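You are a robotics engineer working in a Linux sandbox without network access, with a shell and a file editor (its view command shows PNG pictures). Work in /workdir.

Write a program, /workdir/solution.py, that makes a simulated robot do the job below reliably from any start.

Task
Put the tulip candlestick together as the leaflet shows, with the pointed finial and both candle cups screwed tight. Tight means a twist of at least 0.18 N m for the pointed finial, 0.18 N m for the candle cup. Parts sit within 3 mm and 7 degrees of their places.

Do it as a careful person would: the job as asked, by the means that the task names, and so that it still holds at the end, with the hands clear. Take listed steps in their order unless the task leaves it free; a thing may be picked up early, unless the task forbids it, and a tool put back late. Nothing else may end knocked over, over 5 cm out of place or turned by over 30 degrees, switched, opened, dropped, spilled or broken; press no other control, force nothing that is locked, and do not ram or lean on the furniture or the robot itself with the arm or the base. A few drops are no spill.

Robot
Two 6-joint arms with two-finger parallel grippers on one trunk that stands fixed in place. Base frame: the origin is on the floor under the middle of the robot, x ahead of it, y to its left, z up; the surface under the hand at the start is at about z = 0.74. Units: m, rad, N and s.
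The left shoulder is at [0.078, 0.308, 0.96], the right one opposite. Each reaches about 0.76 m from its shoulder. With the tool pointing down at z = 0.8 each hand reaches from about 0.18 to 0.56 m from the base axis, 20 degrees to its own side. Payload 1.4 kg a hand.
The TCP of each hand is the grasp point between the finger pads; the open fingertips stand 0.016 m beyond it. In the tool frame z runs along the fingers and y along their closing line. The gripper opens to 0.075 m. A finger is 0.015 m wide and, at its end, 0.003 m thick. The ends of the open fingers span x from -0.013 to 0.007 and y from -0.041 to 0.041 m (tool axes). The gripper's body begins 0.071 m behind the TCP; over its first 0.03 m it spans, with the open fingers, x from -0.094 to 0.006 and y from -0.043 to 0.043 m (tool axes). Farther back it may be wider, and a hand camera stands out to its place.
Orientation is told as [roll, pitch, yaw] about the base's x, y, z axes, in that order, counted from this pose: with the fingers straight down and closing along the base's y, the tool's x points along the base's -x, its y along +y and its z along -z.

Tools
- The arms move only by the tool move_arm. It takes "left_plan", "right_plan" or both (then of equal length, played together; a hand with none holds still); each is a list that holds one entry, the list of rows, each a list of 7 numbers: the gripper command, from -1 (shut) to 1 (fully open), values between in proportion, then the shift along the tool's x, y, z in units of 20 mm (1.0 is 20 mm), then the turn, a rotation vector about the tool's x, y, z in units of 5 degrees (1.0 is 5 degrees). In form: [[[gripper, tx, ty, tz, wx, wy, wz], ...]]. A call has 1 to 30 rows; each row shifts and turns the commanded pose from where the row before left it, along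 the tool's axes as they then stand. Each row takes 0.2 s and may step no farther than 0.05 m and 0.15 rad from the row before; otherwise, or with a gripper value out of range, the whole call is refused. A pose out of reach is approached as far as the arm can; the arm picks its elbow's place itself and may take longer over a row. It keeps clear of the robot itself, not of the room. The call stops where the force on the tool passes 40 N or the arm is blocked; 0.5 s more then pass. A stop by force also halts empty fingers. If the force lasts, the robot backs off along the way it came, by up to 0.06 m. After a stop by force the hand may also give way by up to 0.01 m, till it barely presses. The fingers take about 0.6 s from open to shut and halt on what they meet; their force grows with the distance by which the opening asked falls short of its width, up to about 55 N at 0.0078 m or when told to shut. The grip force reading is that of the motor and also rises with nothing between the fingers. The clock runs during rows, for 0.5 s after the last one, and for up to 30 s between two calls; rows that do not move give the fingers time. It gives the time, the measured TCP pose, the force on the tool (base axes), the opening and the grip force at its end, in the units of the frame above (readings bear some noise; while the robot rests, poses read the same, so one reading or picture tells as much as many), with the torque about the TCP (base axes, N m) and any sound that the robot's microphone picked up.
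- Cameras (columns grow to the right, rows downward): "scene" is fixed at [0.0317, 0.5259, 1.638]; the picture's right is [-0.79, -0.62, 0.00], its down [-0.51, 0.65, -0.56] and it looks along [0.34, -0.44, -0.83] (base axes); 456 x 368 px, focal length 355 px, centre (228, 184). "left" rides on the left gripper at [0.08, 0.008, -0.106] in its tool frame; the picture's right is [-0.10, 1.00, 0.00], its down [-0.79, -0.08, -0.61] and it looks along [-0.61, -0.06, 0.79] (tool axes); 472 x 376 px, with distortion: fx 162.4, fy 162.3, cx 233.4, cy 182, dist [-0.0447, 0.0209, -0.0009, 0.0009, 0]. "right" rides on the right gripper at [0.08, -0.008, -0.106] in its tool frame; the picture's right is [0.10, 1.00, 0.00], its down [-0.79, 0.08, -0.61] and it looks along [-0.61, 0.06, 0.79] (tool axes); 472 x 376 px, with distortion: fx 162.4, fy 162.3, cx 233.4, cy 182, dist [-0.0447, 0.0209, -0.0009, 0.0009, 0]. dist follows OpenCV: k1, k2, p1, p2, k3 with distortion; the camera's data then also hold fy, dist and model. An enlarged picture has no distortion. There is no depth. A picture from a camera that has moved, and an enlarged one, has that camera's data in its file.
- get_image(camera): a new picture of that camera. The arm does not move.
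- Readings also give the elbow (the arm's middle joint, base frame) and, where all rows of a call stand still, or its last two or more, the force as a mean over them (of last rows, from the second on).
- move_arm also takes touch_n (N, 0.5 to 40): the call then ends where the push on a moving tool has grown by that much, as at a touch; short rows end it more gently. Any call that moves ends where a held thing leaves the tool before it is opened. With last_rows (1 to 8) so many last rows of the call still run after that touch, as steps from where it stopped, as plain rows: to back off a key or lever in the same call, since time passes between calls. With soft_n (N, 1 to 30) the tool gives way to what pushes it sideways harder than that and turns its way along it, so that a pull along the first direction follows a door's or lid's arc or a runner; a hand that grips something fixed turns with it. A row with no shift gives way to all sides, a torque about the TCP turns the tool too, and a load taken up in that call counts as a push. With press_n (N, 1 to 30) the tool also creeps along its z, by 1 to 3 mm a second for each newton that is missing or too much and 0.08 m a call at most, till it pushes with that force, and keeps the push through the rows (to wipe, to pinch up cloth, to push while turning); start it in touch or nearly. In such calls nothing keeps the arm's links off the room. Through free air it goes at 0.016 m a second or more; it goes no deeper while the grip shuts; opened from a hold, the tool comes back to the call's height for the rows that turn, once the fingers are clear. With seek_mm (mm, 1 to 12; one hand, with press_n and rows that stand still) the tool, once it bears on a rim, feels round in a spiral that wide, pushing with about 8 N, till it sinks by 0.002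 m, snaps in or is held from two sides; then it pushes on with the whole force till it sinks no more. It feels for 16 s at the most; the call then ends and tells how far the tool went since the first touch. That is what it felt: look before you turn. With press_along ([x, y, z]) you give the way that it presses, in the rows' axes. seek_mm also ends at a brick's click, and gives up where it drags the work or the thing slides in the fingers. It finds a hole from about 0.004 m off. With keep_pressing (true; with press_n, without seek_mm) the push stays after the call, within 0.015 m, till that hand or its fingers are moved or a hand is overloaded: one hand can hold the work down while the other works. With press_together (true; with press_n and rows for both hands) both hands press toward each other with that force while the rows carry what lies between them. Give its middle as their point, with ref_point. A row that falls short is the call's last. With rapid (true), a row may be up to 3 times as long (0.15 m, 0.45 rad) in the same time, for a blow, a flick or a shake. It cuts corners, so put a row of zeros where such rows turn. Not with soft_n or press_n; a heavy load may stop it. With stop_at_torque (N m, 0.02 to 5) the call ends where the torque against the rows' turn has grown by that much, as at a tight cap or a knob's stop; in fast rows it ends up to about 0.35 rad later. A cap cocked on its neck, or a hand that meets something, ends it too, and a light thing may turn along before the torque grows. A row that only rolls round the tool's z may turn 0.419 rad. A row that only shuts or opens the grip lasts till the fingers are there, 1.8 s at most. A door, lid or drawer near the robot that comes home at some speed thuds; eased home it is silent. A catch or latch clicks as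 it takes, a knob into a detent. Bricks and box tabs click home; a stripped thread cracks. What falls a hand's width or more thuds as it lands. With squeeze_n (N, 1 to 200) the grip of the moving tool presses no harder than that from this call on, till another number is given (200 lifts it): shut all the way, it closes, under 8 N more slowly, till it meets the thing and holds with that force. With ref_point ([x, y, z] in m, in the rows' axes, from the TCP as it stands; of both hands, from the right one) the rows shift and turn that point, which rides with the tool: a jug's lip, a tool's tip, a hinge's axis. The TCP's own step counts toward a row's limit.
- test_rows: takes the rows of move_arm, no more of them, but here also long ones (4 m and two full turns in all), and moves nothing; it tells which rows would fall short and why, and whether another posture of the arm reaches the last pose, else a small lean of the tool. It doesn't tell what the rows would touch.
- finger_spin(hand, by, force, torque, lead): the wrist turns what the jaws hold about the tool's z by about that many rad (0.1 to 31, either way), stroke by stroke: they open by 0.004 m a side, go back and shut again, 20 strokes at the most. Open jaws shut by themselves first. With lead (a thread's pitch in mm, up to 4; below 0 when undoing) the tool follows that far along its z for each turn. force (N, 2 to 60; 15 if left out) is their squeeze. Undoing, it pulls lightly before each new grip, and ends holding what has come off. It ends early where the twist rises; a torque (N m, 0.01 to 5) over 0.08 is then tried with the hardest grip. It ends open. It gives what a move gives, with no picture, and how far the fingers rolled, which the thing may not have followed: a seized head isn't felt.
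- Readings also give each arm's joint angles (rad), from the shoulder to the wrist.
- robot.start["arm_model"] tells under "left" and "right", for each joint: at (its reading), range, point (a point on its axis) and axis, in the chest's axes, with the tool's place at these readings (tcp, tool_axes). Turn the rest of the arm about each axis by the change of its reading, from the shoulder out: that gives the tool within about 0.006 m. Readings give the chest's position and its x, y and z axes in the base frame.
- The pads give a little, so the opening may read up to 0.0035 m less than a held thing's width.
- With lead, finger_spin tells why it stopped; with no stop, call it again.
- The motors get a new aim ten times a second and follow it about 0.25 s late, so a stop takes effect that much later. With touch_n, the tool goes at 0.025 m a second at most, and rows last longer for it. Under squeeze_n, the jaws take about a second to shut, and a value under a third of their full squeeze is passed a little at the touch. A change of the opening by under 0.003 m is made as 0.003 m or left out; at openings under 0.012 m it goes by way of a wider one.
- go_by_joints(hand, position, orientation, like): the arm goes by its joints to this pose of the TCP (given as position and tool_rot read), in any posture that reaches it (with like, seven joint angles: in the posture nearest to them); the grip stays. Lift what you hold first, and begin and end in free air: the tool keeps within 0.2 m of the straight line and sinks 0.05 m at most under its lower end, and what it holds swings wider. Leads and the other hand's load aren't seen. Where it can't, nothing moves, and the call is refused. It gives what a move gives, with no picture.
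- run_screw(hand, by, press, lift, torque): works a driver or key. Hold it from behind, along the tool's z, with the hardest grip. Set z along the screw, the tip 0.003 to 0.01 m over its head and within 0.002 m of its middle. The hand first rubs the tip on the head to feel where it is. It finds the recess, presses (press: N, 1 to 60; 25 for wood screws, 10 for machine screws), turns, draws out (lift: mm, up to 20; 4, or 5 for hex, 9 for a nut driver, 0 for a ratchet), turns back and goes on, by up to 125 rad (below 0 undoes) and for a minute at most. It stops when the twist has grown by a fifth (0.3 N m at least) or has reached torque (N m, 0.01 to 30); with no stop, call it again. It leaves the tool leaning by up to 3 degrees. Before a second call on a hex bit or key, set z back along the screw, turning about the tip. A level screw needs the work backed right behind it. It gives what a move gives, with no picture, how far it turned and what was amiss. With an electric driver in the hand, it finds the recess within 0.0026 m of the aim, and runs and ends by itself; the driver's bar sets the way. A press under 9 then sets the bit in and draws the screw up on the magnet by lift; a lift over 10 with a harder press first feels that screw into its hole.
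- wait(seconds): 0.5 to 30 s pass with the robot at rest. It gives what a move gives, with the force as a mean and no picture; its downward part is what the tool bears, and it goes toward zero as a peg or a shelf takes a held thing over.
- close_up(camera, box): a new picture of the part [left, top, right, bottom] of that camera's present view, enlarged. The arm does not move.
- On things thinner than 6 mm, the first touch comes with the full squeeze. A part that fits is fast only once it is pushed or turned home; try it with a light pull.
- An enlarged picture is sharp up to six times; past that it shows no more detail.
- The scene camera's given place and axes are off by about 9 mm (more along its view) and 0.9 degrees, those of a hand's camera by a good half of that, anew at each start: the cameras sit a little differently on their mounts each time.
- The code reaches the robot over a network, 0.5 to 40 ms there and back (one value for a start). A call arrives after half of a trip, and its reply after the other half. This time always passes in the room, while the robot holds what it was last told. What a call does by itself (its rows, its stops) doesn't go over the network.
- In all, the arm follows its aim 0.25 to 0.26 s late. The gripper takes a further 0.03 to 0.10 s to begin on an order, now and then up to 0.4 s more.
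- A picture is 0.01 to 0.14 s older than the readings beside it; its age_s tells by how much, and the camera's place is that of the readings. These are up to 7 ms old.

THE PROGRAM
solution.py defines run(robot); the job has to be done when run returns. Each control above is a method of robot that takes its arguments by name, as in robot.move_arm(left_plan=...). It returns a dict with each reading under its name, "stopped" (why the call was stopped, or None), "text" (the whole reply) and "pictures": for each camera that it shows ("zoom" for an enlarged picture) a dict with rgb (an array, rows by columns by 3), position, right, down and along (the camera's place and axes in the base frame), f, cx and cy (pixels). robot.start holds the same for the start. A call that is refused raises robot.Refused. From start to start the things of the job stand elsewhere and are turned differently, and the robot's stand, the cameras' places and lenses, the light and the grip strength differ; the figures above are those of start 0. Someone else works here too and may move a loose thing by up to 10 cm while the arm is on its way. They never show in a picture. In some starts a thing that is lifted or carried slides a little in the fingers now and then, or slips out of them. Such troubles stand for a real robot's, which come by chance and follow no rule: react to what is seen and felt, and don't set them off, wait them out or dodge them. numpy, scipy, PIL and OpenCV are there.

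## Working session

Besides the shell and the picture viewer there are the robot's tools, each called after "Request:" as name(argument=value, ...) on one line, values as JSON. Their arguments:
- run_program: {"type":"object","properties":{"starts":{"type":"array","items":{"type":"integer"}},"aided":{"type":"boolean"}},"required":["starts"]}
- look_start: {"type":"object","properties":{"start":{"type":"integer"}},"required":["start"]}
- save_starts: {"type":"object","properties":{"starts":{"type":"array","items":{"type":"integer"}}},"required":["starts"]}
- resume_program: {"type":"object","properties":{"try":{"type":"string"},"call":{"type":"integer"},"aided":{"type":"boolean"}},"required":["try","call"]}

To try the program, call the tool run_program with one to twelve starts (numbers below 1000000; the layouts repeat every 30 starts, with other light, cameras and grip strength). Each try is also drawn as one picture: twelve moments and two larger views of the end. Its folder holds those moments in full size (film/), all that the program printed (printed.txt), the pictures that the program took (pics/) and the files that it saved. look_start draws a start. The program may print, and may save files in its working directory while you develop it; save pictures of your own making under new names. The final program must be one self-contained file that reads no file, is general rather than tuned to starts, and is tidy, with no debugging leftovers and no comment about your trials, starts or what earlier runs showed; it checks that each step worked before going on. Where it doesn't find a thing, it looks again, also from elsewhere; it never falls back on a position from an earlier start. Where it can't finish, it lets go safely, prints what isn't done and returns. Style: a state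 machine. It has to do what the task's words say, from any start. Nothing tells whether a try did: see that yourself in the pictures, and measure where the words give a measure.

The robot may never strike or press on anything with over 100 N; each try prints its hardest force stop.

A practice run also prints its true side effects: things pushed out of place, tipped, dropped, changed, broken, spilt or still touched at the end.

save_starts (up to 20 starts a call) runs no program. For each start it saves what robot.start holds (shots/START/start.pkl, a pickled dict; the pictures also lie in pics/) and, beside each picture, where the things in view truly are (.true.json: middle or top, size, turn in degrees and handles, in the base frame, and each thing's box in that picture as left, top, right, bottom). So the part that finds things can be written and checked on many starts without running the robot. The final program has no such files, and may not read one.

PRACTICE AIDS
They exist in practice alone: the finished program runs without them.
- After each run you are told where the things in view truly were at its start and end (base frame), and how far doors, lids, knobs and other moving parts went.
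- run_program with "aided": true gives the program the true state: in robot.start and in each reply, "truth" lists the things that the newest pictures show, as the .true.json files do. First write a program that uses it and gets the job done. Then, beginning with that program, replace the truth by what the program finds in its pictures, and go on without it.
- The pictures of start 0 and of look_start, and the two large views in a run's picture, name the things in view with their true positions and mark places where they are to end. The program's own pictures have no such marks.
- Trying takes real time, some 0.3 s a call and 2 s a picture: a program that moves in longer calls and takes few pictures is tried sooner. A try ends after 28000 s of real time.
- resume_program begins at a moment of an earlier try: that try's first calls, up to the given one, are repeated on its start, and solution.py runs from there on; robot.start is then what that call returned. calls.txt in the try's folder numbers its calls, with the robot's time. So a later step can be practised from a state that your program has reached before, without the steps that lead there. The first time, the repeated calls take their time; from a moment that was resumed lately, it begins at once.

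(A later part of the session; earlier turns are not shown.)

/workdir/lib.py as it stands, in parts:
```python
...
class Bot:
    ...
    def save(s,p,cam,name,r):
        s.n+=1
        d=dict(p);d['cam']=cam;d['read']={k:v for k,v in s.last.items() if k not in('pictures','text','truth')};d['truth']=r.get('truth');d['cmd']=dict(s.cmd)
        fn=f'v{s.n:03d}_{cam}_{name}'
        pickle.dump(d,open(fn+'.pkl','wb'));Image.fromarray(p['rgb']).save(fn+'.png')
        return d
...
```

```bash
cd /workdir && sed -n 1,420p solution.py
```

```text
"""Puts the tulip candlestick together.

One hand carries a part while the other watches from the side. Parts are found and aligned by fitting
the edges of their shapes to the hand cameras' pictures. `Job` is the state machine.
"""
import itertools
import re
from dataclasses import dataclass
from typing import NamedTuple

import cv2
import numpy as np
from scipy.optimize import least_squares
from scipy.spatial import ConvexHull, cKDTree

MM = 0.001
DEG = np.pi / 180
UP = np.array([0.0, 0.0, 1.0])
TABLE = 0.74
TRAY = TABLE + 6 * MM   # height of the trays' floors
RIM = 8 * MM            # height of their rims over the floors
CLOTH = np.array([108.0, 130.0, 115.0])   # colour of the tablecloth in a balanced picture
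WIDE_OPEN = 75 * MM
FIXED = 1e-3            # the uncertainty of something that a fit may not change


class Setback(Exception):
    """A step did not go as planned."""


# ---------------------------------------------------------------- geometry

def unit(v):
    v = np.asarray(v, float)
    return v / np.maximum(np.linalg.norm(v, axis=-1, keepdims=True), 1e-12)


def turn(vector):
    return cv2.Rodrigues(np.array(vector, float))[0]


def turn_of(axes):
    skew = (axes - axes.T)[[2, 0, 1], [1, 2, 0]] / 2
    return skew if np.trace(axes) > 2.999 else cv2.Rodrigues(np.array(axes))[0].ravel()


def pose(position=(0, 0, 0), axes=np.eye(3)):
    T = np.eye(4)
    T[:3, :3], T[:3, 3] = axes, position
    return T


def upright(position, yaw=0.0):
    return pose(position, turn(yaw * UP))


def squared(axes):
    u, _, v = np.linalg.svd(np.array(axes, float).T)
    return u @ v


def inv(T):
    return pose(-T[:3, :3].T @ T[:3, 3], T[:3, :3].T)


def apply(T, points):
    return np.asarray(points, float) @ T[:3, :3].T + T[:3, 3]


def moved(T, step, centre):
    """T shifted by step[:3] and turned by step[3:] about `centre`, both in base axes."""
    return pose(centre + step[:3], turn(step[3:])) @ pose(-centre) @ T


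def blend(A, B, share):
    return pose(A[:3, 3] + share * (B[:3, 3] - A[:3, 3]), turn(share * turn_of(B[:3, :3] @ A[:3, :3].T)) @ A[:3, :3])


def apart(A, B):
    """Distance and angle between two poses."""
    return np.linalg.norm(A[:3, 3] - B[:3, 3]), np.linalg.norm(turn_of(A[:3, :3] @ B[:3, :3].T))


def heading(v):
    return np.arctan2(v[1], v[0])


def towards(yaw):
    return np.array([np.cos(yaw), np.sin(yaw), 0.0])


def wrap(angle, period=2 * np.pi):
    return (angle + period / 2) % period - period / 2


def tilt_of(T):
    return np.arccos(np.clip(T[2, 2], -1, 1))


def leaning(v):
    """The least turn that takes the upward direction to v."""
    return turn(unit(np.cross(UP, v)) * np.arccos(np.clip(unit(v)[2], -1, 1)))


def lifted(T, height):
    return pose(height * UP) @ T


def backed(T, distance):
    """The hand's pose T drawn back along its fingers."""
    return T @ pose(-distance * UP)


def hand_axes(yaw, pitch=0.0):
    """Tool axes with the fingers pointing down, leaning by `pitch` towards `yaw`."""
    return turn(yaw * UP) @ turn([0, -pitch, 0]) @ np.diag([-1.0, 1.0, -1.0])


def thinned(points, spacing):
    return points[np.sort(np.unique(np.round(points / spacing), axis=0, return_index=True)[1])]


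# ---------------------------------------------------------------- shapes
# A solid has corners, a skin of points all over it, and edges.
# An edge row holds: point, tangent, the normals of its two faces, whether it is a crease, its spacing.

class Lathe:
    """A turned solid. The profile (r, z in mm) runs out along the bottom, up the outside and back in."""

    def __init__(self, profile, lines=(), spacing=1.0):
        self.a = np.array(profile, float) * MM
        self.b = np.roll(self.a, -1, axis=0)
        along = unit(self.b - self.a)
        self.n = np.stack([along[:, 1], -along[:, 0]], 1)
        self.spacing = spacing * MM
        rows = []
        for j, (r, z) in enumerate(self.a):
            if r > 0:
                count = int(max(12, 2 * np.pi * r / self.spacing))
                angle = np.arange(count) * 2 * np.pi / count
                out = np.stack([np.cos(angle), np.sin(angle), 0 * angle], 1)
                crease = self.n[j - 1] @ self.n[j] < 0.8 or j in lines
                faces = [n[0] * out + n[1] * UP for n in (self.n[j - 1], self.n[j])]
                rows.append(np.hstack([r * out + z * UP, np.cross(UP, out), *faces,
                                       np.tile([crease, self.spacing], (count, 1))]))
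        self.edges = np.vstack(rows)
        self.corners = self.edges[::4, :3]
        rz = np.linspace(self.a, self.b, 12).reshape(-1, 2)
        meridians = [rz[:, :1] * towards(angle) + rz[:, 1:] * UP for angle in np.arange(48) * np.pi / 24]
        self.skin = thinned(np.vstack(meridians), 6 * MM)

    def flanks(self, eye):
        """Edge rows along the lines where the curved sides turn away from the eye."""
        far = max(np.hypot(*eye[:2]), 1e-6)
        rows = [np.zeros((0, 14))]
        for a, b, n in zip(self.a, self.b, self.n):
            cosine = (n[0] * a[0] - n[1] * (eye[2] - a[1])) / (n[0] * far) if n[0] > 0.05 else 1
            if abs(cosine) >= 1:
                continue
            count = max(1, round(np.linalg.norm(b - a) / self.spacing))
            rz = a + (np.arange(count)[:, None] + 0.5) / count * (b - a)
            for angle in heading(eye) + np.arccos(cosine) * np.array([-1, 1]):
                out = towards(angle)
                normal = n[0] * out + n[1] * UP
                rest = np.concatenate([n[0] * UP - n[1] * out, normal, normal, [1, self.spacing]])
                rows.append(np.hstack([rz[:, :1] * out + rz[:, 1:] * UP, np.tile(rest, (count, 1))]))
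        return np.vstack(rows)

    def hides(self, p, eye):
        d = eye - p
        (nr, nz), c = self.n.T, (self.n * self.a).sum(1)
        k0, k1 = c - nz * p[:, 2:], -nz * d[:, 2:]
        dd, pd, pp = [(u[:, :2] * v[:, :2]).sum(1)[:, None] for u, v in ((d, d), (p, d), (p, p))]
        A, B, C = nr ** 2 * dd - k1 ** 2, nr ** 2 * pd - k0 * k1, nr ** 2 * pp - k0 ** 2
        disc = np.where(nr == 0, 0, B ** 2 - A * C)
        A = np.where(np.abs(A) < 1e-15, 1e-15, A)
        low, high = np.minimum(self.a, self.b) - 1e-6, np.maximum(self.a, self.b) + 1e-6
        hidden = np.zeros(len(p), bool)
        for sign in (-1, 1):
            t = (-B + sign * np.sqrt(np.abs(disc))) / A
            r, z = np.sqrt(np.abs(pp + 2 * pd * t + dd * t * t)), p[:, 2:] + t * d[:, 2:]
            hidden |= ((disc >= 0) & (t > 0) & (t < 1) & (r > low[:, 0]) & (r < high[:, 0])
                       & (z > low[:, 1]) & (z < high[:, 1])).any(1)
        return hidden


class Block:
    """A convex solid given by its corners (mm). `drawn` adds closed lines on faces as (normal, corners)."""

    def __init__(self, corners, drawn=(), spacing=1.0, creases=True):
        self.corners = np.array(corners, float) * MM
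        hull = ConvexHull(self.corners)
        self.planes = np.unique(hull.equations.round(9), axis=0)
        shares = np.array([(i, j, 24 - i - j) for i in range(25) for j in range(25 - i)]) / 24
        self.skin = thinned(np.vstack([self.corners, *shares @ self.corners[hull.simplices]]), (5 + spacing) * MM)
        lines = []
        for i, face in enumerate(hull.simplices):
            for k, j in enumerate(hull.neighbors[i]):
                n1, n2 = hull.equations[i, :3], hull.equations[j, :3]
                if j > i and n1 @ n2 < 0.9999:
                    lines.append((*self.corners[np.delete(face, k)], n1, n2, creases and n1 @ n2 < 0.9))
        for normal, loop in drawn:
            loop = np.array(loop, float) * MM
            lines += [(a, b, normal, normal, True) for a, b in zip(loop, np.roll(loop, -1, axis=0))]
        rows = []
        for a, b, n1, n2, crease in lines:
            count = max(1, round(np.linalg.norm(b - a) / (spacing * MM)))
            rest = np.concatenate([unit(b - a), n1, n2, [crease, spacing * MM]])
            rows.append(np.hstack([a + (np.arange(count)[:, None] + 0.5) / count * (b - a), np.tile(rest, (count, 1))]))
        self.edges = np.vstack(rows)

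    def flanks(self, eye):
        return np.zeros((0, 14))

    def contains(self, p):
        return (p @ self.planes[:, :3].T + self.planes[:, 3]).max(1) < 0

    def hides(self, p, eye):
        height = p @ self.planes[:, :3].T + self.planes[:, 3]
        rate = (eye - p) @ self.planes[:, :3].T
        t = -height / np.where(np.abs(rate) < 1e-12, 1e-12, rate)
        return np.where(rate < 0, t, 0).max(1).clip(0) < np.where(rate >= 0, t, 1).min(1).clip(None, 1)


class Shape(list):
    """Solids with their poses in one rigid frame."""

    @classmethod
    def of(cls, *solids):
        return cls((solid, np.eye(4)) for solid in solids)

    def __add__(self, other):
        return Shape([*self, *other])

    def placed(self, T):
        return Shape((solid, T @ place) for solid, place in self)

    def at(self, x, y=0, z=0):
        return self.placed(pose(np.array([x, y, z]) * MM))

    def corners(self):
        return np.vstack([apply(place, solid.corners) for solid, place in self])

    def skin(self):
        return np.vstack([apply(place, solid.skin) for solid, place in self])

    def hides(self, points, eye):
        hidden = np.zeros(len(points), bool)
        for solid, place in self:
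            back = inv(place)
            hidden[~hidden] = solid.hides(apply(back, points[~hidden]), apply(back, eye))
        return hidden

    def outline(self, eye):
        """The edges that face the eye, as rows of point, tangent, outward normal and spacing."""
        found = []
        for solid, place in self:
            local, fixed = apply(inv(place), eye), solid.edges
            one, two = [((local - fixed[:, :3]) * fixed[:, i:i + 3]).sum(1) > 0 for i in (6, 9)]
            rows = np.vstack([fixed[(one != two) | (one & (fixed[:, 12] > 0))], solid.flanks(local)])
            axes = place[:3, :3].T
            found.append(np.column_stack([apply(place, rows[:, :3]), rows[:, 3:6] @ axes,
                                          unit(rows[:, 6:9] + rows[:, 9:12]) @ axes, rows[:, 13]]))
        return np.vstack(found)


def oblong(x, y, z):
    return [(i * x / 2, j * y / 2, z) for i, j in ((1, 1), (-1, 1), (-1, -1), (1, -1))]


def turned(*profile, **options):
    return Shape.of(Lathe(profile, **options))


def stud(bottom, top):
    return turned((0, bottom), (2.85, bottom), (2.85, top - 1), (2, top), (0, top), spacing=0.6)


def rod(x0, x1):
    section = [(i * y, 7 + j * z) for i in (-1, 1) for j in (-1, 1) for y, z in ((4.9, 3.2), (2.2, 5.9))]
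    return Shape.of(Block([(x, y, z) for x in (x0, x1) for y, z in section], spacing=1.5))


def finger(side):
    tip = [(6.4, 0, 15), (-4.1, 0, 15), (6.4, 2.8, 15), (-4.1, 2.8, 15)]
    waist = [(5.6, -0.6, -6.5), (-22.6, 0, -6.5), (5.6, 6.8, -6.5), (-22.6, 5.4, -6.5)]
    root = [(7.7, 3, -56), (-72.9, 4.7, -56), (7.7, 24.2, -56), (-72.9, 12.3, -56)]
    return Shape.of(*[Block(np.array(corners) * [1, side, 1], spacing=spacing, creases=False)
                      for corners, spacing in ((tip + waist, 0.5), (waist + root, 1.5))])


FINGERS = finger(1), finger(-1)
PALM = Shape.of(Block(list(itertools.product((-94, 12), (-55, 55), (-66, -200))), spacing=6))
CAMERA = Shape.of(Block(list(itertools.product((55, 105), (-32, 32), (-88, -135))), spacing=10))


def fingers(gap):
    return FINGERS[0].placed(pose([0, gap / 2, 0])) + FINGERS[1].placed(pose([0, -gap / 2, 0]))


def in_fingers(points, gap):
    """Whether any of the points (tool frame) lies inside a finger, or would if the hand were a little off."""
    points = np.vstack([points + [x * MM, 0, -1 * MM] for x in (-2, 2)])
    return any(solid.contains(apply(inv(place), points)).any() for solid, place in fingers(gap))


# ---------------------------------------------------------------- the candlestick (sizes in mm)

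@dataclass(eq=False)
class Kind:
    """A kind of part: its shape, how it is taken and how it goes on."""
    name: str
    shape: Shape
    colour: str             # one of a picture's masks
    side: str = 'left'      # the hand on whose side it is laid out
    width: float = 0        # between the fingers
    grip_z: float = 0       # height on the part at which the pads take it
    grip_depth: float = 8   # how far beyond the TCP that point lies
    squeeze: float = 20     # N
    pitches: tuple = (12, 20, 28, 35, 0, -12)   # of the hand that takes it, the handiest first
    clear: float = 0        # height over its seat from which it is clear of the candlestick
    entry: float = 0        # height over its seat at which the close fit begins
    thread: float = 0       # height over its seat that is left to screw down
    rests: tuple = (90,)    # the tilts in degrees, other than upright, at which it can rest
    rights: float = 0       # the tilt from which it tips upright by itself
    round: bool = True
    reversible: bool = False

    def __post_init__(self):
        corners = self.shape.corners()
        self.height = corners[:, 2].max()
        self.radius = np.hypot(*corners[:, :2].T).max()
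        self.middle = self.height / 2 * UP
        self.size = np.linalg.norm(corners - self.middle, axis=1).max()
        self.standoff = self.height - self.grip_z * MM + 45 * MM
        skin = self.shape.skin()
        self.core = self.middle + 0.8 * (skin[::max(1, len(skin) // 50)] - self.middle)

    def box(self, T, spare=0.0):
        """Points round the part at pose T, with room to spare."""
        corners = self.shape.corners()
        return apply(T, list(itertools.product(*zip(corners.min(0) - spare, corners.max(0) + spare))))

    def resting(self, axes, spot):
        """The pose with these axes in which the part rests on `spot`, its middle over it."""
        lowest = (self.shape.corners() @ axes[2]).min()
        return pose(spot - axes @ self.middle * [1, 1, 0] - lowest * UP, axes)


STEM = turned((0, 1.3), (72, 1.3), (72, 7.3), (62, 12.1), (60.5, 12), (50, 18.2), (40, 21.8), (17.8, 24.3),
              (17.8, 25.3), (17.1, 27), (7.8, 27), (7.8, 94), (0, 94), lines=(4,), spacing=1.5) + stud(106.3, 120.7)
KEY = Shape.of(Block(oblong(12.8, 9, 93.5) + oblong(12.8, 9, 102.7) + oblong(10.1, 6.5, 106.3), spacing=0.5))
HUB = Shape.of(Block(oblong(33, 28, 0) + oblong(33, 28, 14), drawn=[(UP, oblong(14.4, 10.4, 14))]))
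BOSS = turned((0, 0), (10.5, 0), (12, 1.5), (12, 12.5), (10.5, 14), (0, 14)) + stud(14, 36)
SPAN = 85
THREAD_PITCH = 1.0
TIGHT = 0.37    # N m as read, which leaves the twist asked when the wrist's friction is taken off

FOOT = Kind('foot', STEM, 'brass', width=15.8, grip_z=72, grip_depth=4, squeeze=200, pitches=(30, 36, 42), rests=())
BALL = Kind('ball', turned((10.3, 0), (15.9, 0), (20.4, 4.2), (23.3, 9.2), (24.9, 15.2), (25.8, 20.3), (26.4, 21),
                           (25.8, 21.7), (24.9, 26.8), (23.3, 32.8), (20.4, 37.8), (15.9, 42), (10.3, 42), (8.5, 39.5),
                           (8.5, 2.5)),
            'red', width=51, grip_z=21, grip_depth=9, clear=93, entry=79,
            rests=(90, 75, 60, 43), rights=20, reversible=True)
COLLAR = Kind('collar', turned((10.3, 0), (15.5, 0), (16, 1.2), (16, 3.8), (14.6, 6), (15.3, 9), (16, 12), (15.3, 15),
                               (14.6, 18), (16, 19.8), (16, 24), (10.4, 24), (8.5, 21.5), (8.5, 2.5)),
              'brass', width=31, grip_z=15, clear=51, entry=37, rights=30, reversible=True)
ARM = Kind('arm', HUB + rod(16.5, 74) + rod(-16.5, -74) + BOSS.at(SPAN) + BOSS.at(-SPAN),
           'brass', width=28, grip_z=9, grip_depth=9, squeeze=40, clear=27, entry=12.5, rights=42, round=False)
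FINIAL = Kind('finial', turned((3.3, 0), (13, 0), (13, 15), (15, 20), (15, 28), (9.9, 35.8), (2, 44), (0, 44), (0, 16),
                               (2.9, 16), (2.9, 1)),
              'brass', width=29, grip_z=24, grip_depth=6, clear=12.7, entry=12.7, thread=6,
              rests=(86, 128), rights=18)
DISH = Kind('drip dish', turned((3.4, 0), (19.5, 0), (29, 7.3), (29, 16), (26, 16), (25, 7.5), (3.4, 7.5)),
            'red', width=57, grip_z=12, grip_depth=9, clear=22, entry=22, rests=(90, 180), rights=100)
CUP = Kind('candle cup', turned((3.3, 0), (11.5, 0), (11.9, 14), (19, 14.9), (20.5, 16.3), (20.5, 18), (15.5, 18.5),
                                (15.6, 32), (13.9, 40), (10.9, 40), (9.5, 38), (9.5, 19), (0, 19), (0, 16), (2.9, 16),
                                (2.9, 1)),
           'brass', 'right', width=30.2, grip_z=31, grip_depth=9, clear=14, entry=14, thread=4,
           rests=(61, 107, 180), rights=15)
CANDLE = Kind('candle', turned((0, 0), (8.5, 0), (9, 1.3), (9, 58), (4, 64), (0, 64)),
              'white', 'right', width=17, grip_z=40, grip_depth=6, squeeze=12, clear=21, entry=21, rights=5)
SHADE = Kind('shade', turned((17, 0), (20, 0), (19.8, 20.5), (20.7, 21.4), (26.2, 33), (29.5, 41.3), (30, 49),
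                             (27.8, 57.7), (25.4, 68), (24.7, 76.7), (26, 85.4), (29.3, 91.7), (27, 92), (22.3, 77),
                             (27, 50), (16.5, 22), (16.5, 1)),
             'red', 'right', width=57, grip_z=47, grip_depth=4, clear=71, entry=21, rests=(79, 91, 180), rights=10)
PARTS = ARM, SHADE, BALL, DISH, CANDLE, CUP, FINIAL, COLLAR


@dataclass(eq=False)
class Step:
    """A step of the leaflet: a part and its seat in the foot's frame."""
    kind: Kind
    x: float
    z: float

    @property
    def seat(self):
        return self.over(0)

    def solids(self):
        return self.kind.shape.placed(self.seat)

    def over(self, height):
        """The part's pose in the foot's frame, `height` mm over its seat."""
        return pose(np.array([self.x, 0, self.z + height]) * MM)


STEPS = [Step(BALL, 0, 28), Step(COLLAR, 0, 70), Step(ARM, 0, 94), Step(FINIAL, 0, 108)] + [
    Step(kind, x, z) for kind, z in ((DISH, 108), (CUP, 116), (CANDLE, 135), (SHADE, 135)) for x in (SPAN, -SPAN)]


@dataclass(eq=False)
class Thing:
    """A part with its pose: in the base frame, or in the tool frame while it is held."""
    kind: Kind
    T: np.ndarray
    unproven: bool = False  # whether a search has turned it up, and no close look has borne that out yet
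    endwise: bool = False   # whether it is taken by its ends, as when it has rolled against something
```

```bash
cd /workdir && for d in runs/056_start10*; do echo "== $d"; cmp $d/solution.py solution.py && echo "same program"; tail -8 $d/printed.txt; ls $d/film | tr '\n' ' '; echo; done; python3 -c "
from PIL import Image
print(Image.open('runs/056_start1068/film.png').size)"
```

```text
== runs/056_start1068
same program
The candlestick is complete.
00_0s.png 01_47s.png 02_82s.png 03_136s.png 04_210s.png 05_289s.png 06_449s.png 07_583s.png 08_724s.png 09_894s.png 10_1047s.png 11_1242s.png 
== runs/056_start1069
same program
The candlestick is complete.
00_0s.png 01_36s.png 02_83s.png 03_123s.png 04_191s.png 05_264s.png 06_411s.png 07_565s.png 08_697s.png 09_815s.png 10_1003s.png 11_1140s.png 
== runs/056_start1070
same program
Setback: the left arm was stopped: stopped in row 5 (left hand): the held thing left the tool; the commanded pose is now the measured one
Setback: the drip dish is not where it was
The candlestick is complete.
00_0s.png 01_46s.png 02_82s.png 03_142s.png 04_197s.png 05_306s.png 06_422s.png 07_615s.png 08_719s.png 09_888s.png 10_1040s.png 11_1236s.png 
== runs/056_start1071
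same program
Setback: the left arm was stopped: stopped in row 5 (left hand): the held thing left the tool; the commanded pose is now the measured one
Setback: the drip dish is not where it was
The candlestick is complete.
00_0s.png 01_46s.png 02_81s.png 03_132s.png 04_188s.png 05_291s.png 06_401s.png 07_588s.png 08_688s.png 09_851s.png 10_999s.png 11_1199s.png 
== runs/056_start1072
same program
Setback: the ball is not where it was
The candlestick is complete.
00_0s.png 01_35s.png 02_79s.png 03_118s.png 04_186s.png 05_266s.png 06_408s.png 07_569s.png 08_700s.png 09_819s.png 10_1008s.png 11_1180s.png 
== runs/056_start1073
same program
The candlestick is complete.
00_0s.png 01_46s.png 02_79s.png 03_134s.png 04_192s.png 05_293s.png 06_407s.png 07_590s.png 08_694s.png 09_859s.png 10_1005s.png 11_1181s.png 
== runs/056_start1074
same program
Setback: the drip dish is not where it was
Setback: the right arm cannot reach that far
The candlestick is complete.
00_0s.png 01_47s.png 02_82s.png 03_132s.png 04_209s.png 05_293s.png 06_452s.png 07_588s.png 08_724s.png 09_892s.png 10_1044s.png 11_1230s.png 
== runs/056_start1075
same program
Setback: the right arm was stopped: stopped in row 5 (right hand): the held thing left the tool; the commanded pose is now the measured one
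The candlestick is complete.
00_0s.png 01_47s.png 02_81s.png 03_135s.png 04_189s.png 05_297s.png 06_416s.png 07_605s.png 08_709s.png 09_874s.png 10_1024s.png 11_1236s.png 
== runs/056_start1076
same program
The candlestick is complete.
00_0s.png 01_37s.png 02_81s.png 03_117s.png 04_189s.png 05_266s.png 06_415s.png 07_572s.png 08_705s.png 09_824s.png 10_1019s.png 11_1161s.png 
== runs/056_start1077
same program
The candlestick is complete.
00_0s.png 01_35s.png 02_81s.png 03_119s.png 04_190s.png 05_262s.png 06_405s.png 07_561s.png 08_692s.png 09_811s.png 10_1005s.png 11_1145s.png 
== runs/056_start1078
same program
Setback: the candle cup is not where it was
The candlestick is complete.
00_0s.png 01_46s.png 02_78s.png 03_138s.png 04_196s.png 05_303s.png 06_423s.png 07_622s.png 08_730s.png 09_901s.png 10_1052s.png 11_1231s.png 
== runs/056_start1079
same program
The candlestick is complete.
00_0s.png 01_36s.png 02_82s.png 03_118s.png 04_188s.png 05_264s.png 06_407s.png 07_561s.png 08_695s.png 09_812s.png 10_1002s.png 11_1165s.png 
(1280, 1000)
```

View /workdir/runs/056_start1071/film.png

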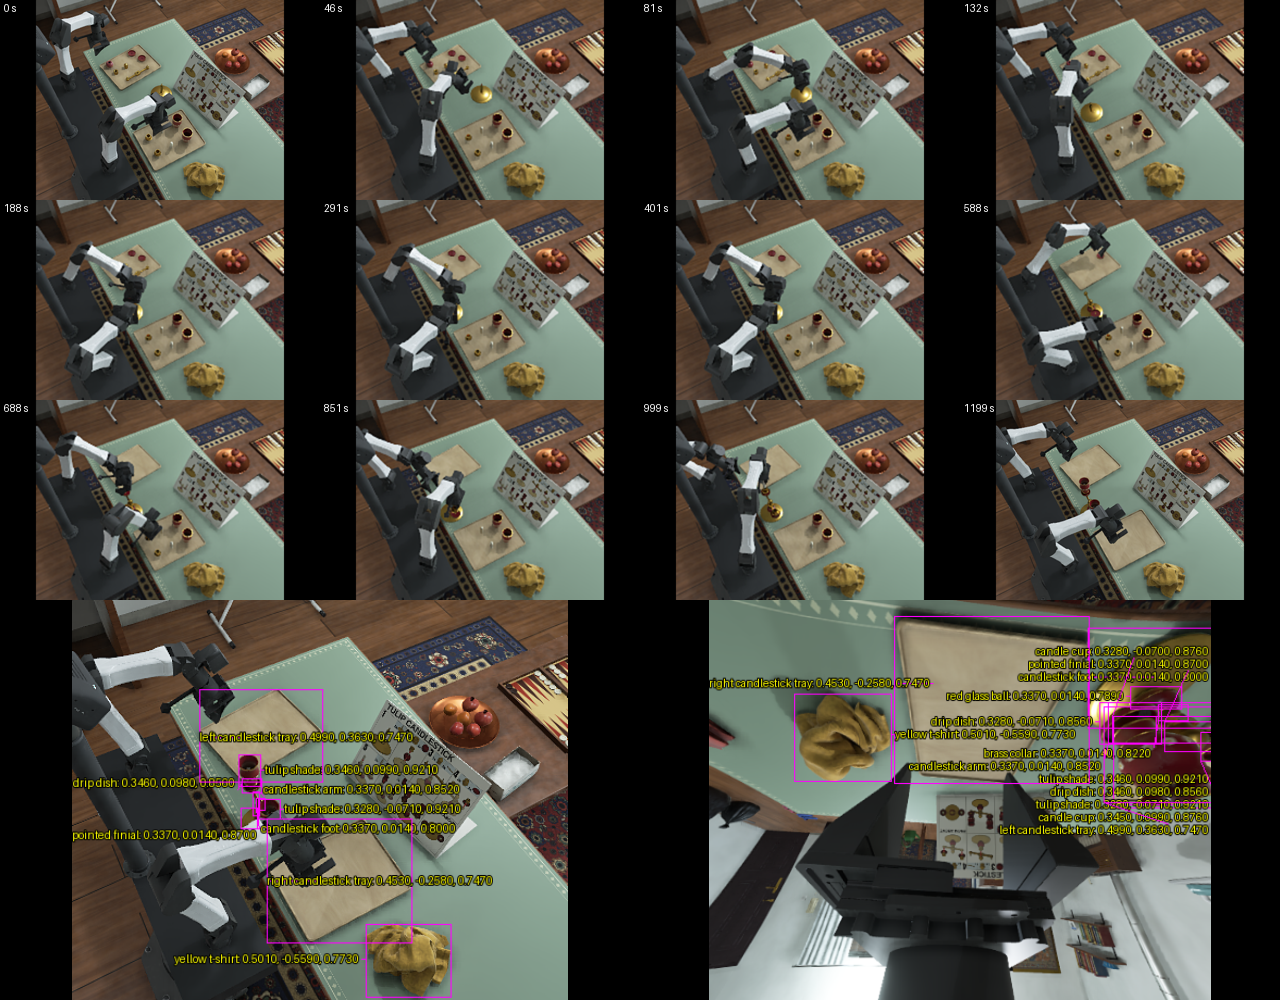

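```bash
cd /workdir && for d in runs/056_start1068 runs/056_start1071; do ls $d/pics | grep png | tail -14 | tr '\n' ' '; echo; tail -25 $d/calls.txt | cut -c1-150; done; grep -n "def \|^class " solution.py | sed -n '/class Job/,$p'
```

```text
957_left.png 958_zoom.png 962_right.png 963_zoom.png 964_left.png 965_zoom.png 979_right.png 980_zoom.png 981_left.png 982_zoom.png 988_right.png 989_zoom.png 990_left.png 991_zoom.png 
1292 1222.9 s get_image
1293 1222.9 s close_up
1294 1223.0 s get_image
1295 1223.0 s close_up
1296 1224.1 s test_rows
1297 1224.2 s test_rows
1298 1225.9 s move_arm
1299 1227.0 s wait
1300 1227.0 s test_rows
1301 1227.0 s test_rows
1302 1227.1 s test_rows
1303 1227.1 s test_rows
1304 1227.2 s test_rows
1305 1229.5 s move_arm
1306 1230.5 s wait
1307 1230.6 s get_image
1308 1230.6 s close_up
1309 1230.7 s get_image
1310 1230.7 s close_up
1311 1233.7 s test_rows
1312 1236.6 s move_arm
1313 1237.7 s wait
1314 1237.7 s test_rows
1315 1240.6 s move_arm
1316 1241.7 s wait
934_zoom.png 948_left.png 949_zoom.png 950_right.png 951_zoom.png 960_left.png 961_zoom.png 962_right.png 963_zoom.png 987_right.png 988_zoom.png 989_zoom.png 995_right.png 996_zoom.png 
1303 1180.6 s move_arm
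1304 1180.6 s get_image
1305 1180.6 s close_up
1306 1180.7 s get_image
1307 1180.7 s close_up
1308 1181.8 s test_rows
1309 1181.9 s test_rows
1310 1183.6 s move_arm
1311 1184.6 s wait
1312 1184.7 s test_rows
1313 1184.7 s test_rows
1314 1184.7 s test_rows
1315 1184.7 s test_rows
1316 1187.1 s move_arm
1317 1188.1 s wait
1318 1188.1 s get_image
1319 1188.1 s close_up
1320 1188.2 s get_image
1321 1188.2 s close_up
1322 1191.1 s test_rows
1323 1194.1 s move_arm
1324 1195.1 s wait
1325 1195.1 s test_rows
1326 1198.0 s move_arm
1327 1199.1 s wait
1669:class Job(Workshop):
1675:    def __init__(self, robot):
1680:    def run(self):
1686:    def attempt(self, action):
1693:    def note(self, trouble):
1698:    def finish(self):
1712:    def prepare(self):
1718:    def find_foot(self):
1728:    def measure_foot(self):
1751:    def find_parts(self):
1761:    def move_foot(self):
1777:        def carried(T):
1780:        def cost(arm, T):
1795:    def next_step(self):
1800:    def fetch(self):
1806:        def cost(arm, T):
1830:    def place(self):
1837:        def hand(height):
1840:        def enter():
1864:    def check(self):
1874:    def screw(self):
1900:    def step_done(self):
1907:    def recover(self):
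1925:    def put_down(self):
1945:    def review(self):
1977:    def search(self):
1994:def run(robot):
```

```bash
cd /workdir && sed -n 1660,1995p solution.py
```

```text
        while min(twists[-2:]) < TIGHT and len(twists) < 19:
            self.roll(-1.5 * DEG * len(twists), 1)
            twists.append(self.arm.moment[2])
        self.arm.fingers_to(self.opening)  # at once: any turn back would slacken the part
        return min(twists[-2:]) >= TIGHT


# ---------------------------------------------------------------- the job

class Job(Workshop):
    """The state machine: each state is a method that returns the next one."""
    PATIENCE, PATIENCE_IN_ALL = 12, 40   # setbacks in one step, and in the whole job
    # Places to search from: the arm's turn towards the middle, its reach and the hand's pitch.
    LOOKOUTS = (10, 0.26, 8), (-18, 0.2, 0), (45, 0.25, 8), (0, 0.38, 18), (35, 0.42, 25), (70, 0.26, 0)

    def __init__(self, robot):
        super().__init__(robot)
        self.sightings, self.spot = [], BENCH
        self.slides = self.up = self.all_setbacks = 0

    def run(self):
        state = self.prepare
        while state and self.setbacks < self.PATIENCE and self.all_setbacks < self.PATIENCE_IN_ALL:
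            state = self.attempt(state)
        self.finish()

    def attempt(self, action):
        try:
            return action()
        except (Setback, self.robot.Refused, ValueError, cv2.error) as trouble:
            self.note(trouble)
            return self.recover

    def note(self, trouble):
        print(f'Setback: {trouble}')
        self.setbacks += 1
        self.all_setbacks += 1

    def finish(self):
        """Leaves the hands empty and clear, and says what is not done."""
        arm = self.worker
        if arm.load and arm.load.kind is not FOOT:
            self.attempt(self.put_down)
        if arm.opening == 0:
            self.attempt(lambda: arm.let_go(0.05))
        for each in (arm, self.watcher):
            self.attempt(lambda: self.park(each))
        left = ', '.join(step.kind.name for step in self.steps)
        print(f'Not done: {left}.' if left else 'The candlestick is complete.')

    # -------- getting ready

    def prepare(self):
        for arm in self.arms:
            if not any(self.overlook(arm, 0, 0.25, pitch) and arm.tune_camera() for pitch in (20, 5, 35)):
                raise Setback(f'the {arm.side} camera does not show the fingers')
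        return self.find_foot

    def find_foot(self):
        yaw = 0 if self.foot is None else heading(self.foot[:3, 0])
        for (reach, pitch), arm in itertools.product(((0.3, 30), (0.22, 20), (0.36, 35)), self.arms):
            sight = self.overlook(arm, arm.bearing(np.array([0.5, 0, 0])), reach, pitch) and self.sight_foot(arm)
            if sight:
                self.foot, self.worker = upright([*sight[1][:2, 3], TABLE], yaw), arm
                return self.measure_foot
            self.park(arm)
        raise Setback('the foot is not to be seen')

    def measure_foot(self):
        """Both cameras see the foot from several sides, which also calibrates the arms."""
        place, point, fresh = len(self.sightings), self.foot[:3, 3] + 0.05 * UP, []
        for arm in (self.worker, self.watcher):
            self.park(self.other(arm))
            for swing, slope in ((0, 45), (35, 55), (25, 30), (-30, 30), (-40, 58)):
                sight = self.peer(arm, point, swing, slope) and self.sight_foot(arm, point)
                if sight:
                    fresh.append(Sighting(arm, arm.q, inv(sight[0].T) @ sight[1], place, sight[0]))
        while True:
            if min(sum(seen.arm is arm for seen in fresh) for arm in self.arms) < (1 if self.sightings else 3):
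                raise Setback('too few views agree on the foot')
            errors, places, misfit = calibrate(self.arms, self.sightings + fresh)
            if misfit[place:].max() < 3.5:
                break
            del fresh[misfit[place:].argmax()]
        for arm in self.arms:
            arm.error = errors[arm]
        yaw = heading(self.foot[:3, 0]) if self.crossed else key_yaw(fresh)
        self.sightings += [seen._replace(view=None) for seen in fresh]
        self.foot, self.worker = upright(places[place], yaw), self.watcher
        return self.review if self.foot_placed else self.find_parts

    def find_parts(self):
        self.loose, self.bare, self.rims = [], self.bare[:0], self.rims[:0]
        for arm, (reach, pitch) in itertools.product(self.arms, ((0.28, 10), (0.36, 14), (0.22, 5))):
            kinds = [kind for kind in PARTS if kind.side == arm.side and self.missing(kind)]
            if kinds:
                self.park(self.other(arm))
                if self.overlook(arm, 0, reach, pitch):
                    self.survey(arm, kinds)
        return self.move_foot

    def move_foot(self):
        """Eases the heavy foot and slides it to where both hands reach all of the candlestick from above."""
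        foot = Thing(FOOT, self.foot)
        swing = wrap(np.pi / 2 - heading(self.foot[:3, 0]), np.pi)
        there = np.hypot(*(foot.middle - self.spot)[:2]) < 30 * MM and abs(swing) < 42 * DEG
        handy = all(Spanner(self, step, 12).half_stroke() for step in STEPS if step.kind.thread)
        if there and handy or self.slides == 3:
            self.foot_placed, self.slides = True, 0
            return self.review if self.missing(self.step.kind) else self.next_step
        arm = self.worker = self.by_distance(self.foot)[self.slides == 2]
        self.slides += 1
        self.park(self.watcher)
        self.overlook(arm, arm.bearing(BENCH), 0.31, 14)
        spot = self.spot = work_spot(arm.look(), self.foot)
        swing = np.clip(swing, -24 * DEG, 24 * DEG)

        def carried(T):
            return upright(spot, swing) @ pose(-foot.T[:3, 3]) @ T

        def cost(arm, T):
            return 0 if arm.reaches(carried(T), lifted(carried(T), 0.06), lifted(T, 0.06)) else np.inf

        grasp = self.take(arm, foot, cost, (arm.bearing(spot) - swing - arm.bearing(foot.middle)) / 2)
        start, eased = arm.T, lifted(carried(grasp), 0.045)
        arm.glide(lifted(grasp, 0.045))
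        arm.glide(eased, 10 * MM)
        arm.glide(pose((eased - arm.T)[:3, 3] * [0.7, 0.7, 0]) @ eased, 10 * MM)
        arm.glide(carried(grasp), 8 * MM)
        self.foot = upright([*(arm.T @ inv(start) @ foot.T)[:2, 3], TABLE], heading(self.foot[:3, 0]) + swing)
        arm.let_go(0.07)
        return self.measure_foot

    # -------- one step of the leaflet

    def next_step(self):
        if not self.steps:
            return self.review
        return self.search if self.missing(self.step.kind) else self.fetch

    def fetch(self):
        kind = self.step.kind
        thing = min((thing for thing in self.loose if thing.kind is kind), key=lambda thing: thing.middle[0])
        if kind.reversible and thing.T[2, 2] - 0.2 * thing.T[0, 2] < 0:
            thing.T = thing.T @ pose(2 * kind.middle, turn([np.pi, 0, 0]))

        def cost(arm, T):
            """Nothing if the part can go straight to its seat, more if it has to be stood up first."""
            held = Thing(kind, inv(T) @ thing.T, endwise=thing.endwise)
            if self.spin_for(arm, held.T) is not None:
                return 0.4 * (self.spin_for(arm, held.T, headroom=40) is None)
            rest = self.rest_for(arm, held)
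            return np.inf if rest is None else 1 + rest[1] / 90 + 2 * (rest[1] > kind.rights)

        prices, ends = {}, thing.has_free_ends
        ways = [ends] if self.bad_grasps and self.setbacks % 2 else sorted({False, ends})
        for thing.endwise, arm in itertools.product(ways, self.by_distance(thing.T)):
            prices[thing.endwise, arm] = self.grasp_for(arm, thing, cost)[0]
            if not all(prices.values()):
                break
        thing.endwise, arm = min(prices, key=prices.get)
        self.worker = arm
        self.steps.sort(key=lambda step: -arm.distance((self.foot @ step.seat)[:3, 3]) * (step.kind is kind))
        if apart(self.watcher.T, thing.T)[0] < 0.3:
            self.park(self.watcher)
        self.take(arm, thing, cost)
        self.loose.remove(thing)
        self.lift_clear(arm)
        return self.place

    def place(self):
        arm, step, kind = self.worker, self.step, self.step.kind
        spin = self.spin_for(arm, arm.load.T)
        if spin is None:
            self.note(f'the {kind.name} has to be taken anew')
            return self.put_down

        def hand(height):
            return self.hand_over(height, spin, arm.load.T)

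        def enter():
            for height in [kind.clear + 6] * (kind.clear > kind.entry + 5) + [kind.entry + 7]:
                arm.creep(hand(height))
                aside, _, lean = self.measure_load()
                if aside > 4.5 or lean > 5 * DEG:
                    return False
            arm.creep(hand(kind.entry + 1))
            if not arm.creep(hand(kind.entry - 4)):
                arm.follow([arm.goal], arm.SHAKE, 8)
            arm.glide(hand(kind.thread - 3), 5 * MM, shake=arm.SHAKE / 2, fade=2)
            return self.measure_load()[1] < kind.thread + 2

        busy = [apply(hand(height), arm.bulk(WIDE_OPEN)) for height in (0, kind.clear / 2, kind.clear + 20)]
        self.watch(self.watcher, (self.foot @ step.over(kind.entry))[:3, 3], busy)
        arm.travel(hand(kind.clear + 24), self.scenery(arm))
        self.measure_load()
        for _ in range(4):
            if enter():
                arm.let_go(0.03)
                return self.check
            arm.glide(lifted(arm.true(arm.goal), 15 * MM))
            arm.glide(hand(kind.clear + 24))
        raise Setback(f'the {kind.name} does not go down')

    def check(self):
        kind = self.step.kind
        T = self.located(self.foot @ self.step.over(kind.thread), (1.5, 3, 2))
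        if not self.seated(T):
            raise Setback(f'the {kind.name} is not in its seat')
        if not kind.round:
            self.foot = upright(self.foot[:3, 3], heading(T[:3, 0]))
        self.up = self.offset(T)[1]
        return self.screw if kind.thread else self.step_done

    def screw(self):
        """Turns the part down stroke by stroke till it resists, then feels whether it bears the twist asked."""
        step, kind = self.step, self.step.kind
        spanner = Spanner(self, step, self.up)
        arm = self.worker = spanner.arm
        half = spanner.half_stroke()
        if not half:
            raise Setback(f'the {kind.name} is out of reach for screwing')
        self.watch(self.watcher, (self.foot @ step.over(10))[:3, 3], spanner.swept(half))
        arm.opening = spanner.opening
        arm.travel(spanner.hand(half, 30), self.scenery(arm))
        arm.creep(spanner.hand(half))
        for stroke in range(int(1.4 * kind.thread * np.pi / half) + 4):
            if stroke % 3 == 0:
                spanner.up = self.height_over_seat(spanner.up)
                if stroke and spanner.up > kind.thread - 0.6:  # not caught: a turn back sets it square on the thread
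                    spanner.stroke(-half, half, 0.22, 0.3)
            if spanner.stroke(half, -half, 0.22 if spanner.up > 1.2 else 0.16, 0.2):
                spanner.up = max(0, spanner.up - THREAD_PITCH * half / np.pi)
                continue
            spanner.up = self.height_over_seat(spanner.up)
            if spanner.up < 1.5 and spanner.tighten():
                arm.glide(spanner.hand(0, 30))
                return self.step_done
        raise Setback(f'the {kind.name} does not come tight')

    def step_done(self):
        self.built.append(self.steps.pop(0))
        self.setbacks, self.bad_grasps, self.duds = 0, [], Shape()
        return self.next_step

    # -------- after a setback

    def recover(self):
        """Goes on with a part that is still in the hand; else clears both hands away."""
        arm = self.worker
        if self.setbacks % 2 == 0:  # either hand may be in the other's way
            self.park(self.watcher)
        if arm.load and arm.load.kind is not FOOT:
            arm.close_on(arm.load.kind)
            if arm.gap > 5 * MM:
                self.lift_clear(arm)
                return self.place if self.setbacks % 2 and self.foot_placed else self.put_down
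        arm.let_go(0.05)
        for each in (arm, self.watcher):
            self.park(each)
            each.fingers_to(WIDE_OPEN)
        if self.foot is None:
            return self.prepare
        return self.review if self.foot_placed and self.setbacks % 5 else self.find_foot

    def put_down(self):
        """Stands the part in the hand on a spot known to be bare, or else where it came from, to take it anew."""
        arm, kind = self.worker, self.worker.load.kind
        seen = self.find_in_hand(arm, arm.look(kind.box(arm.T @ arm.load.T, 15 * MM)))
        if seen.support > 0.35:
            arm.load.T = inv(arm.T) @ seen.T
        rest = self.rest_for(arm, arm.load) if self.foot_placed else None
        T, tilt = rest or (self.origin @ inv(arm.load.T), tilt_of(self.origin) / DEG)
        if apart(self.watcher.T, T)[0] < 0.3:
            self.park(self.watcher)
        arm.travel(lifted(T, 0.03), self.scenery(arm))
        arm.creep(lifted(T, -3 * MM))
        part = Thing(kind, T @ arm.load.T)
        if tilt <= kind.rights:
            spot = np.array([*part.middle[:2], part.solids().corners()[:, 2].min()])
            part.T = kind.resting(leaning(part.T[:3, 2]).T @ part.T[:3, :3], spot)
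        self.loose.append(part)
        arm.let_go(0.05, 12 * MM)
        return self.recover

    def review(self):
        """Looks at the candlestick from two sides: is all of it there, and does the next part already sit on it?"""
        for arm in (self.watcher, self.worker):
            self.watch(arm, self.foot[:3, 3] + 0.12 * UP, nearest=0.31)
        points = apply(self.foot, list(itertools.product((-0.12, 0.12), (-0.07, 0.07), (0, 0.23))))
        views = [self.worker.look(points), self.watcher.look(points).loosen(2.5, 2.5, 0.4, 0.4)]
        starts = [self.foot @ upright([0, 0, 0], yaw * DEG) for yaw in (range(-84, 90, 6) if self.crossed else [0])]
        stick = best_fit(self.stick(), starts, (4, 1.5, 0.3, 3 if self.crossed else FIXED), views[0], 12 * MM,
                         level=True)
        if fit([stick], views).support < 0.3:
            self.note('the candlestick is not where it was')
            self.foot_placed = bool(self.built)
            return self.find_foot
        self.foot = upright(stick.T[:3, 3], heading(stick.T[:3, 0]))
        for step in {step.x: step for step in self.built}.values():
            part = Body(step.kind.shape, stick.T @ step.seat, 1, 1, 1)
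            if not step.kind.thread and fit([part], views, self.stick(step).placed(stick.T), FINE).support < 0.25:
                self.note(f'a {step.kind.name} has left its seat')
                self.built.remove(step)
                self.steps = sorted(self.steps + [step], key=STEPS.index)
        if not self.steps:
            return None
        for step in [step for step in self.steps if step.kind is self.step.kind and self.missing(step.kind)]:
            self.steps.sort(key=lambda other: other is not step)
            T = self.find_over_seat()
            if T is not None and self.seated(T):
                return self.check
            if T is not None:
                self.loose.append(Thing(step.kind, T))
                break
        return self.next_step

    def search(self):
        """Looks all over the table for the step's part, which may have been moved or have fallen over."""
        kind = self.step.kind
        arms = sorted(self.arms, key=lambda arm: arm.side != kind.side)
        for propped, (inward, reach, pitch), arm in itertools.product((False, True), self.LOOKOUTS, arms):
            self.park(self.other(arm))
            yaw = (inward + 7 * (self.setbacks % 3 - 1)) * DEG * -np.sign(arm.shoulder[1])
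            if self.overlook(arm, yaw, reach, pitch):
                self.survey(arm, sorted(PARTS, key=lambda other: other is not kind), fallen=True, propped=propped)
                if not self.missing(kind):
                    break
        self.duds = Shape() if self.missing(kind) else self.duds
        if not any(thing.kind is kind for thing in self.loose):
            raise Setback(f'the {kind.name} is not to be seen')
        return self.fetch


def run(robot):
    Job(robot).run()
```

```bash
cd /workdir && mkdir -p tmp && python3 - <<'E'
import glob,os,re
from PIL import Image, ImageDraw
runs=sorted(glob.glob('runs/056_start*'))
W=300
for part,rs in enumerate((runs[:6],runs[6:])):
    sheet=Image.new('RGB',(W*4,W*6//1*3//4+0))
    H=W*3//4
    for i,d in enumerate(rs):
        z=sorted(glob.glob(d+'/pics/*_zoom.png'),key=lambda p:int(os.path.basename(p).split('_')[0]))
        for j,p in enumerate(z[-4:]):
            im=Image.open(p).convert('RGB'); im.thumbnail((W,H))
            sheet.paste(im,(j*W,i*H))
            ImageDraw.Draw(sheet).text((j*W+3,i*H+3),d[-4:]+' '+os.path.basename(p),fill=(255,255,0))
    sheet.save(f'tmp/ends_056_{part}.png')
E
```

```text
(no output)
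```

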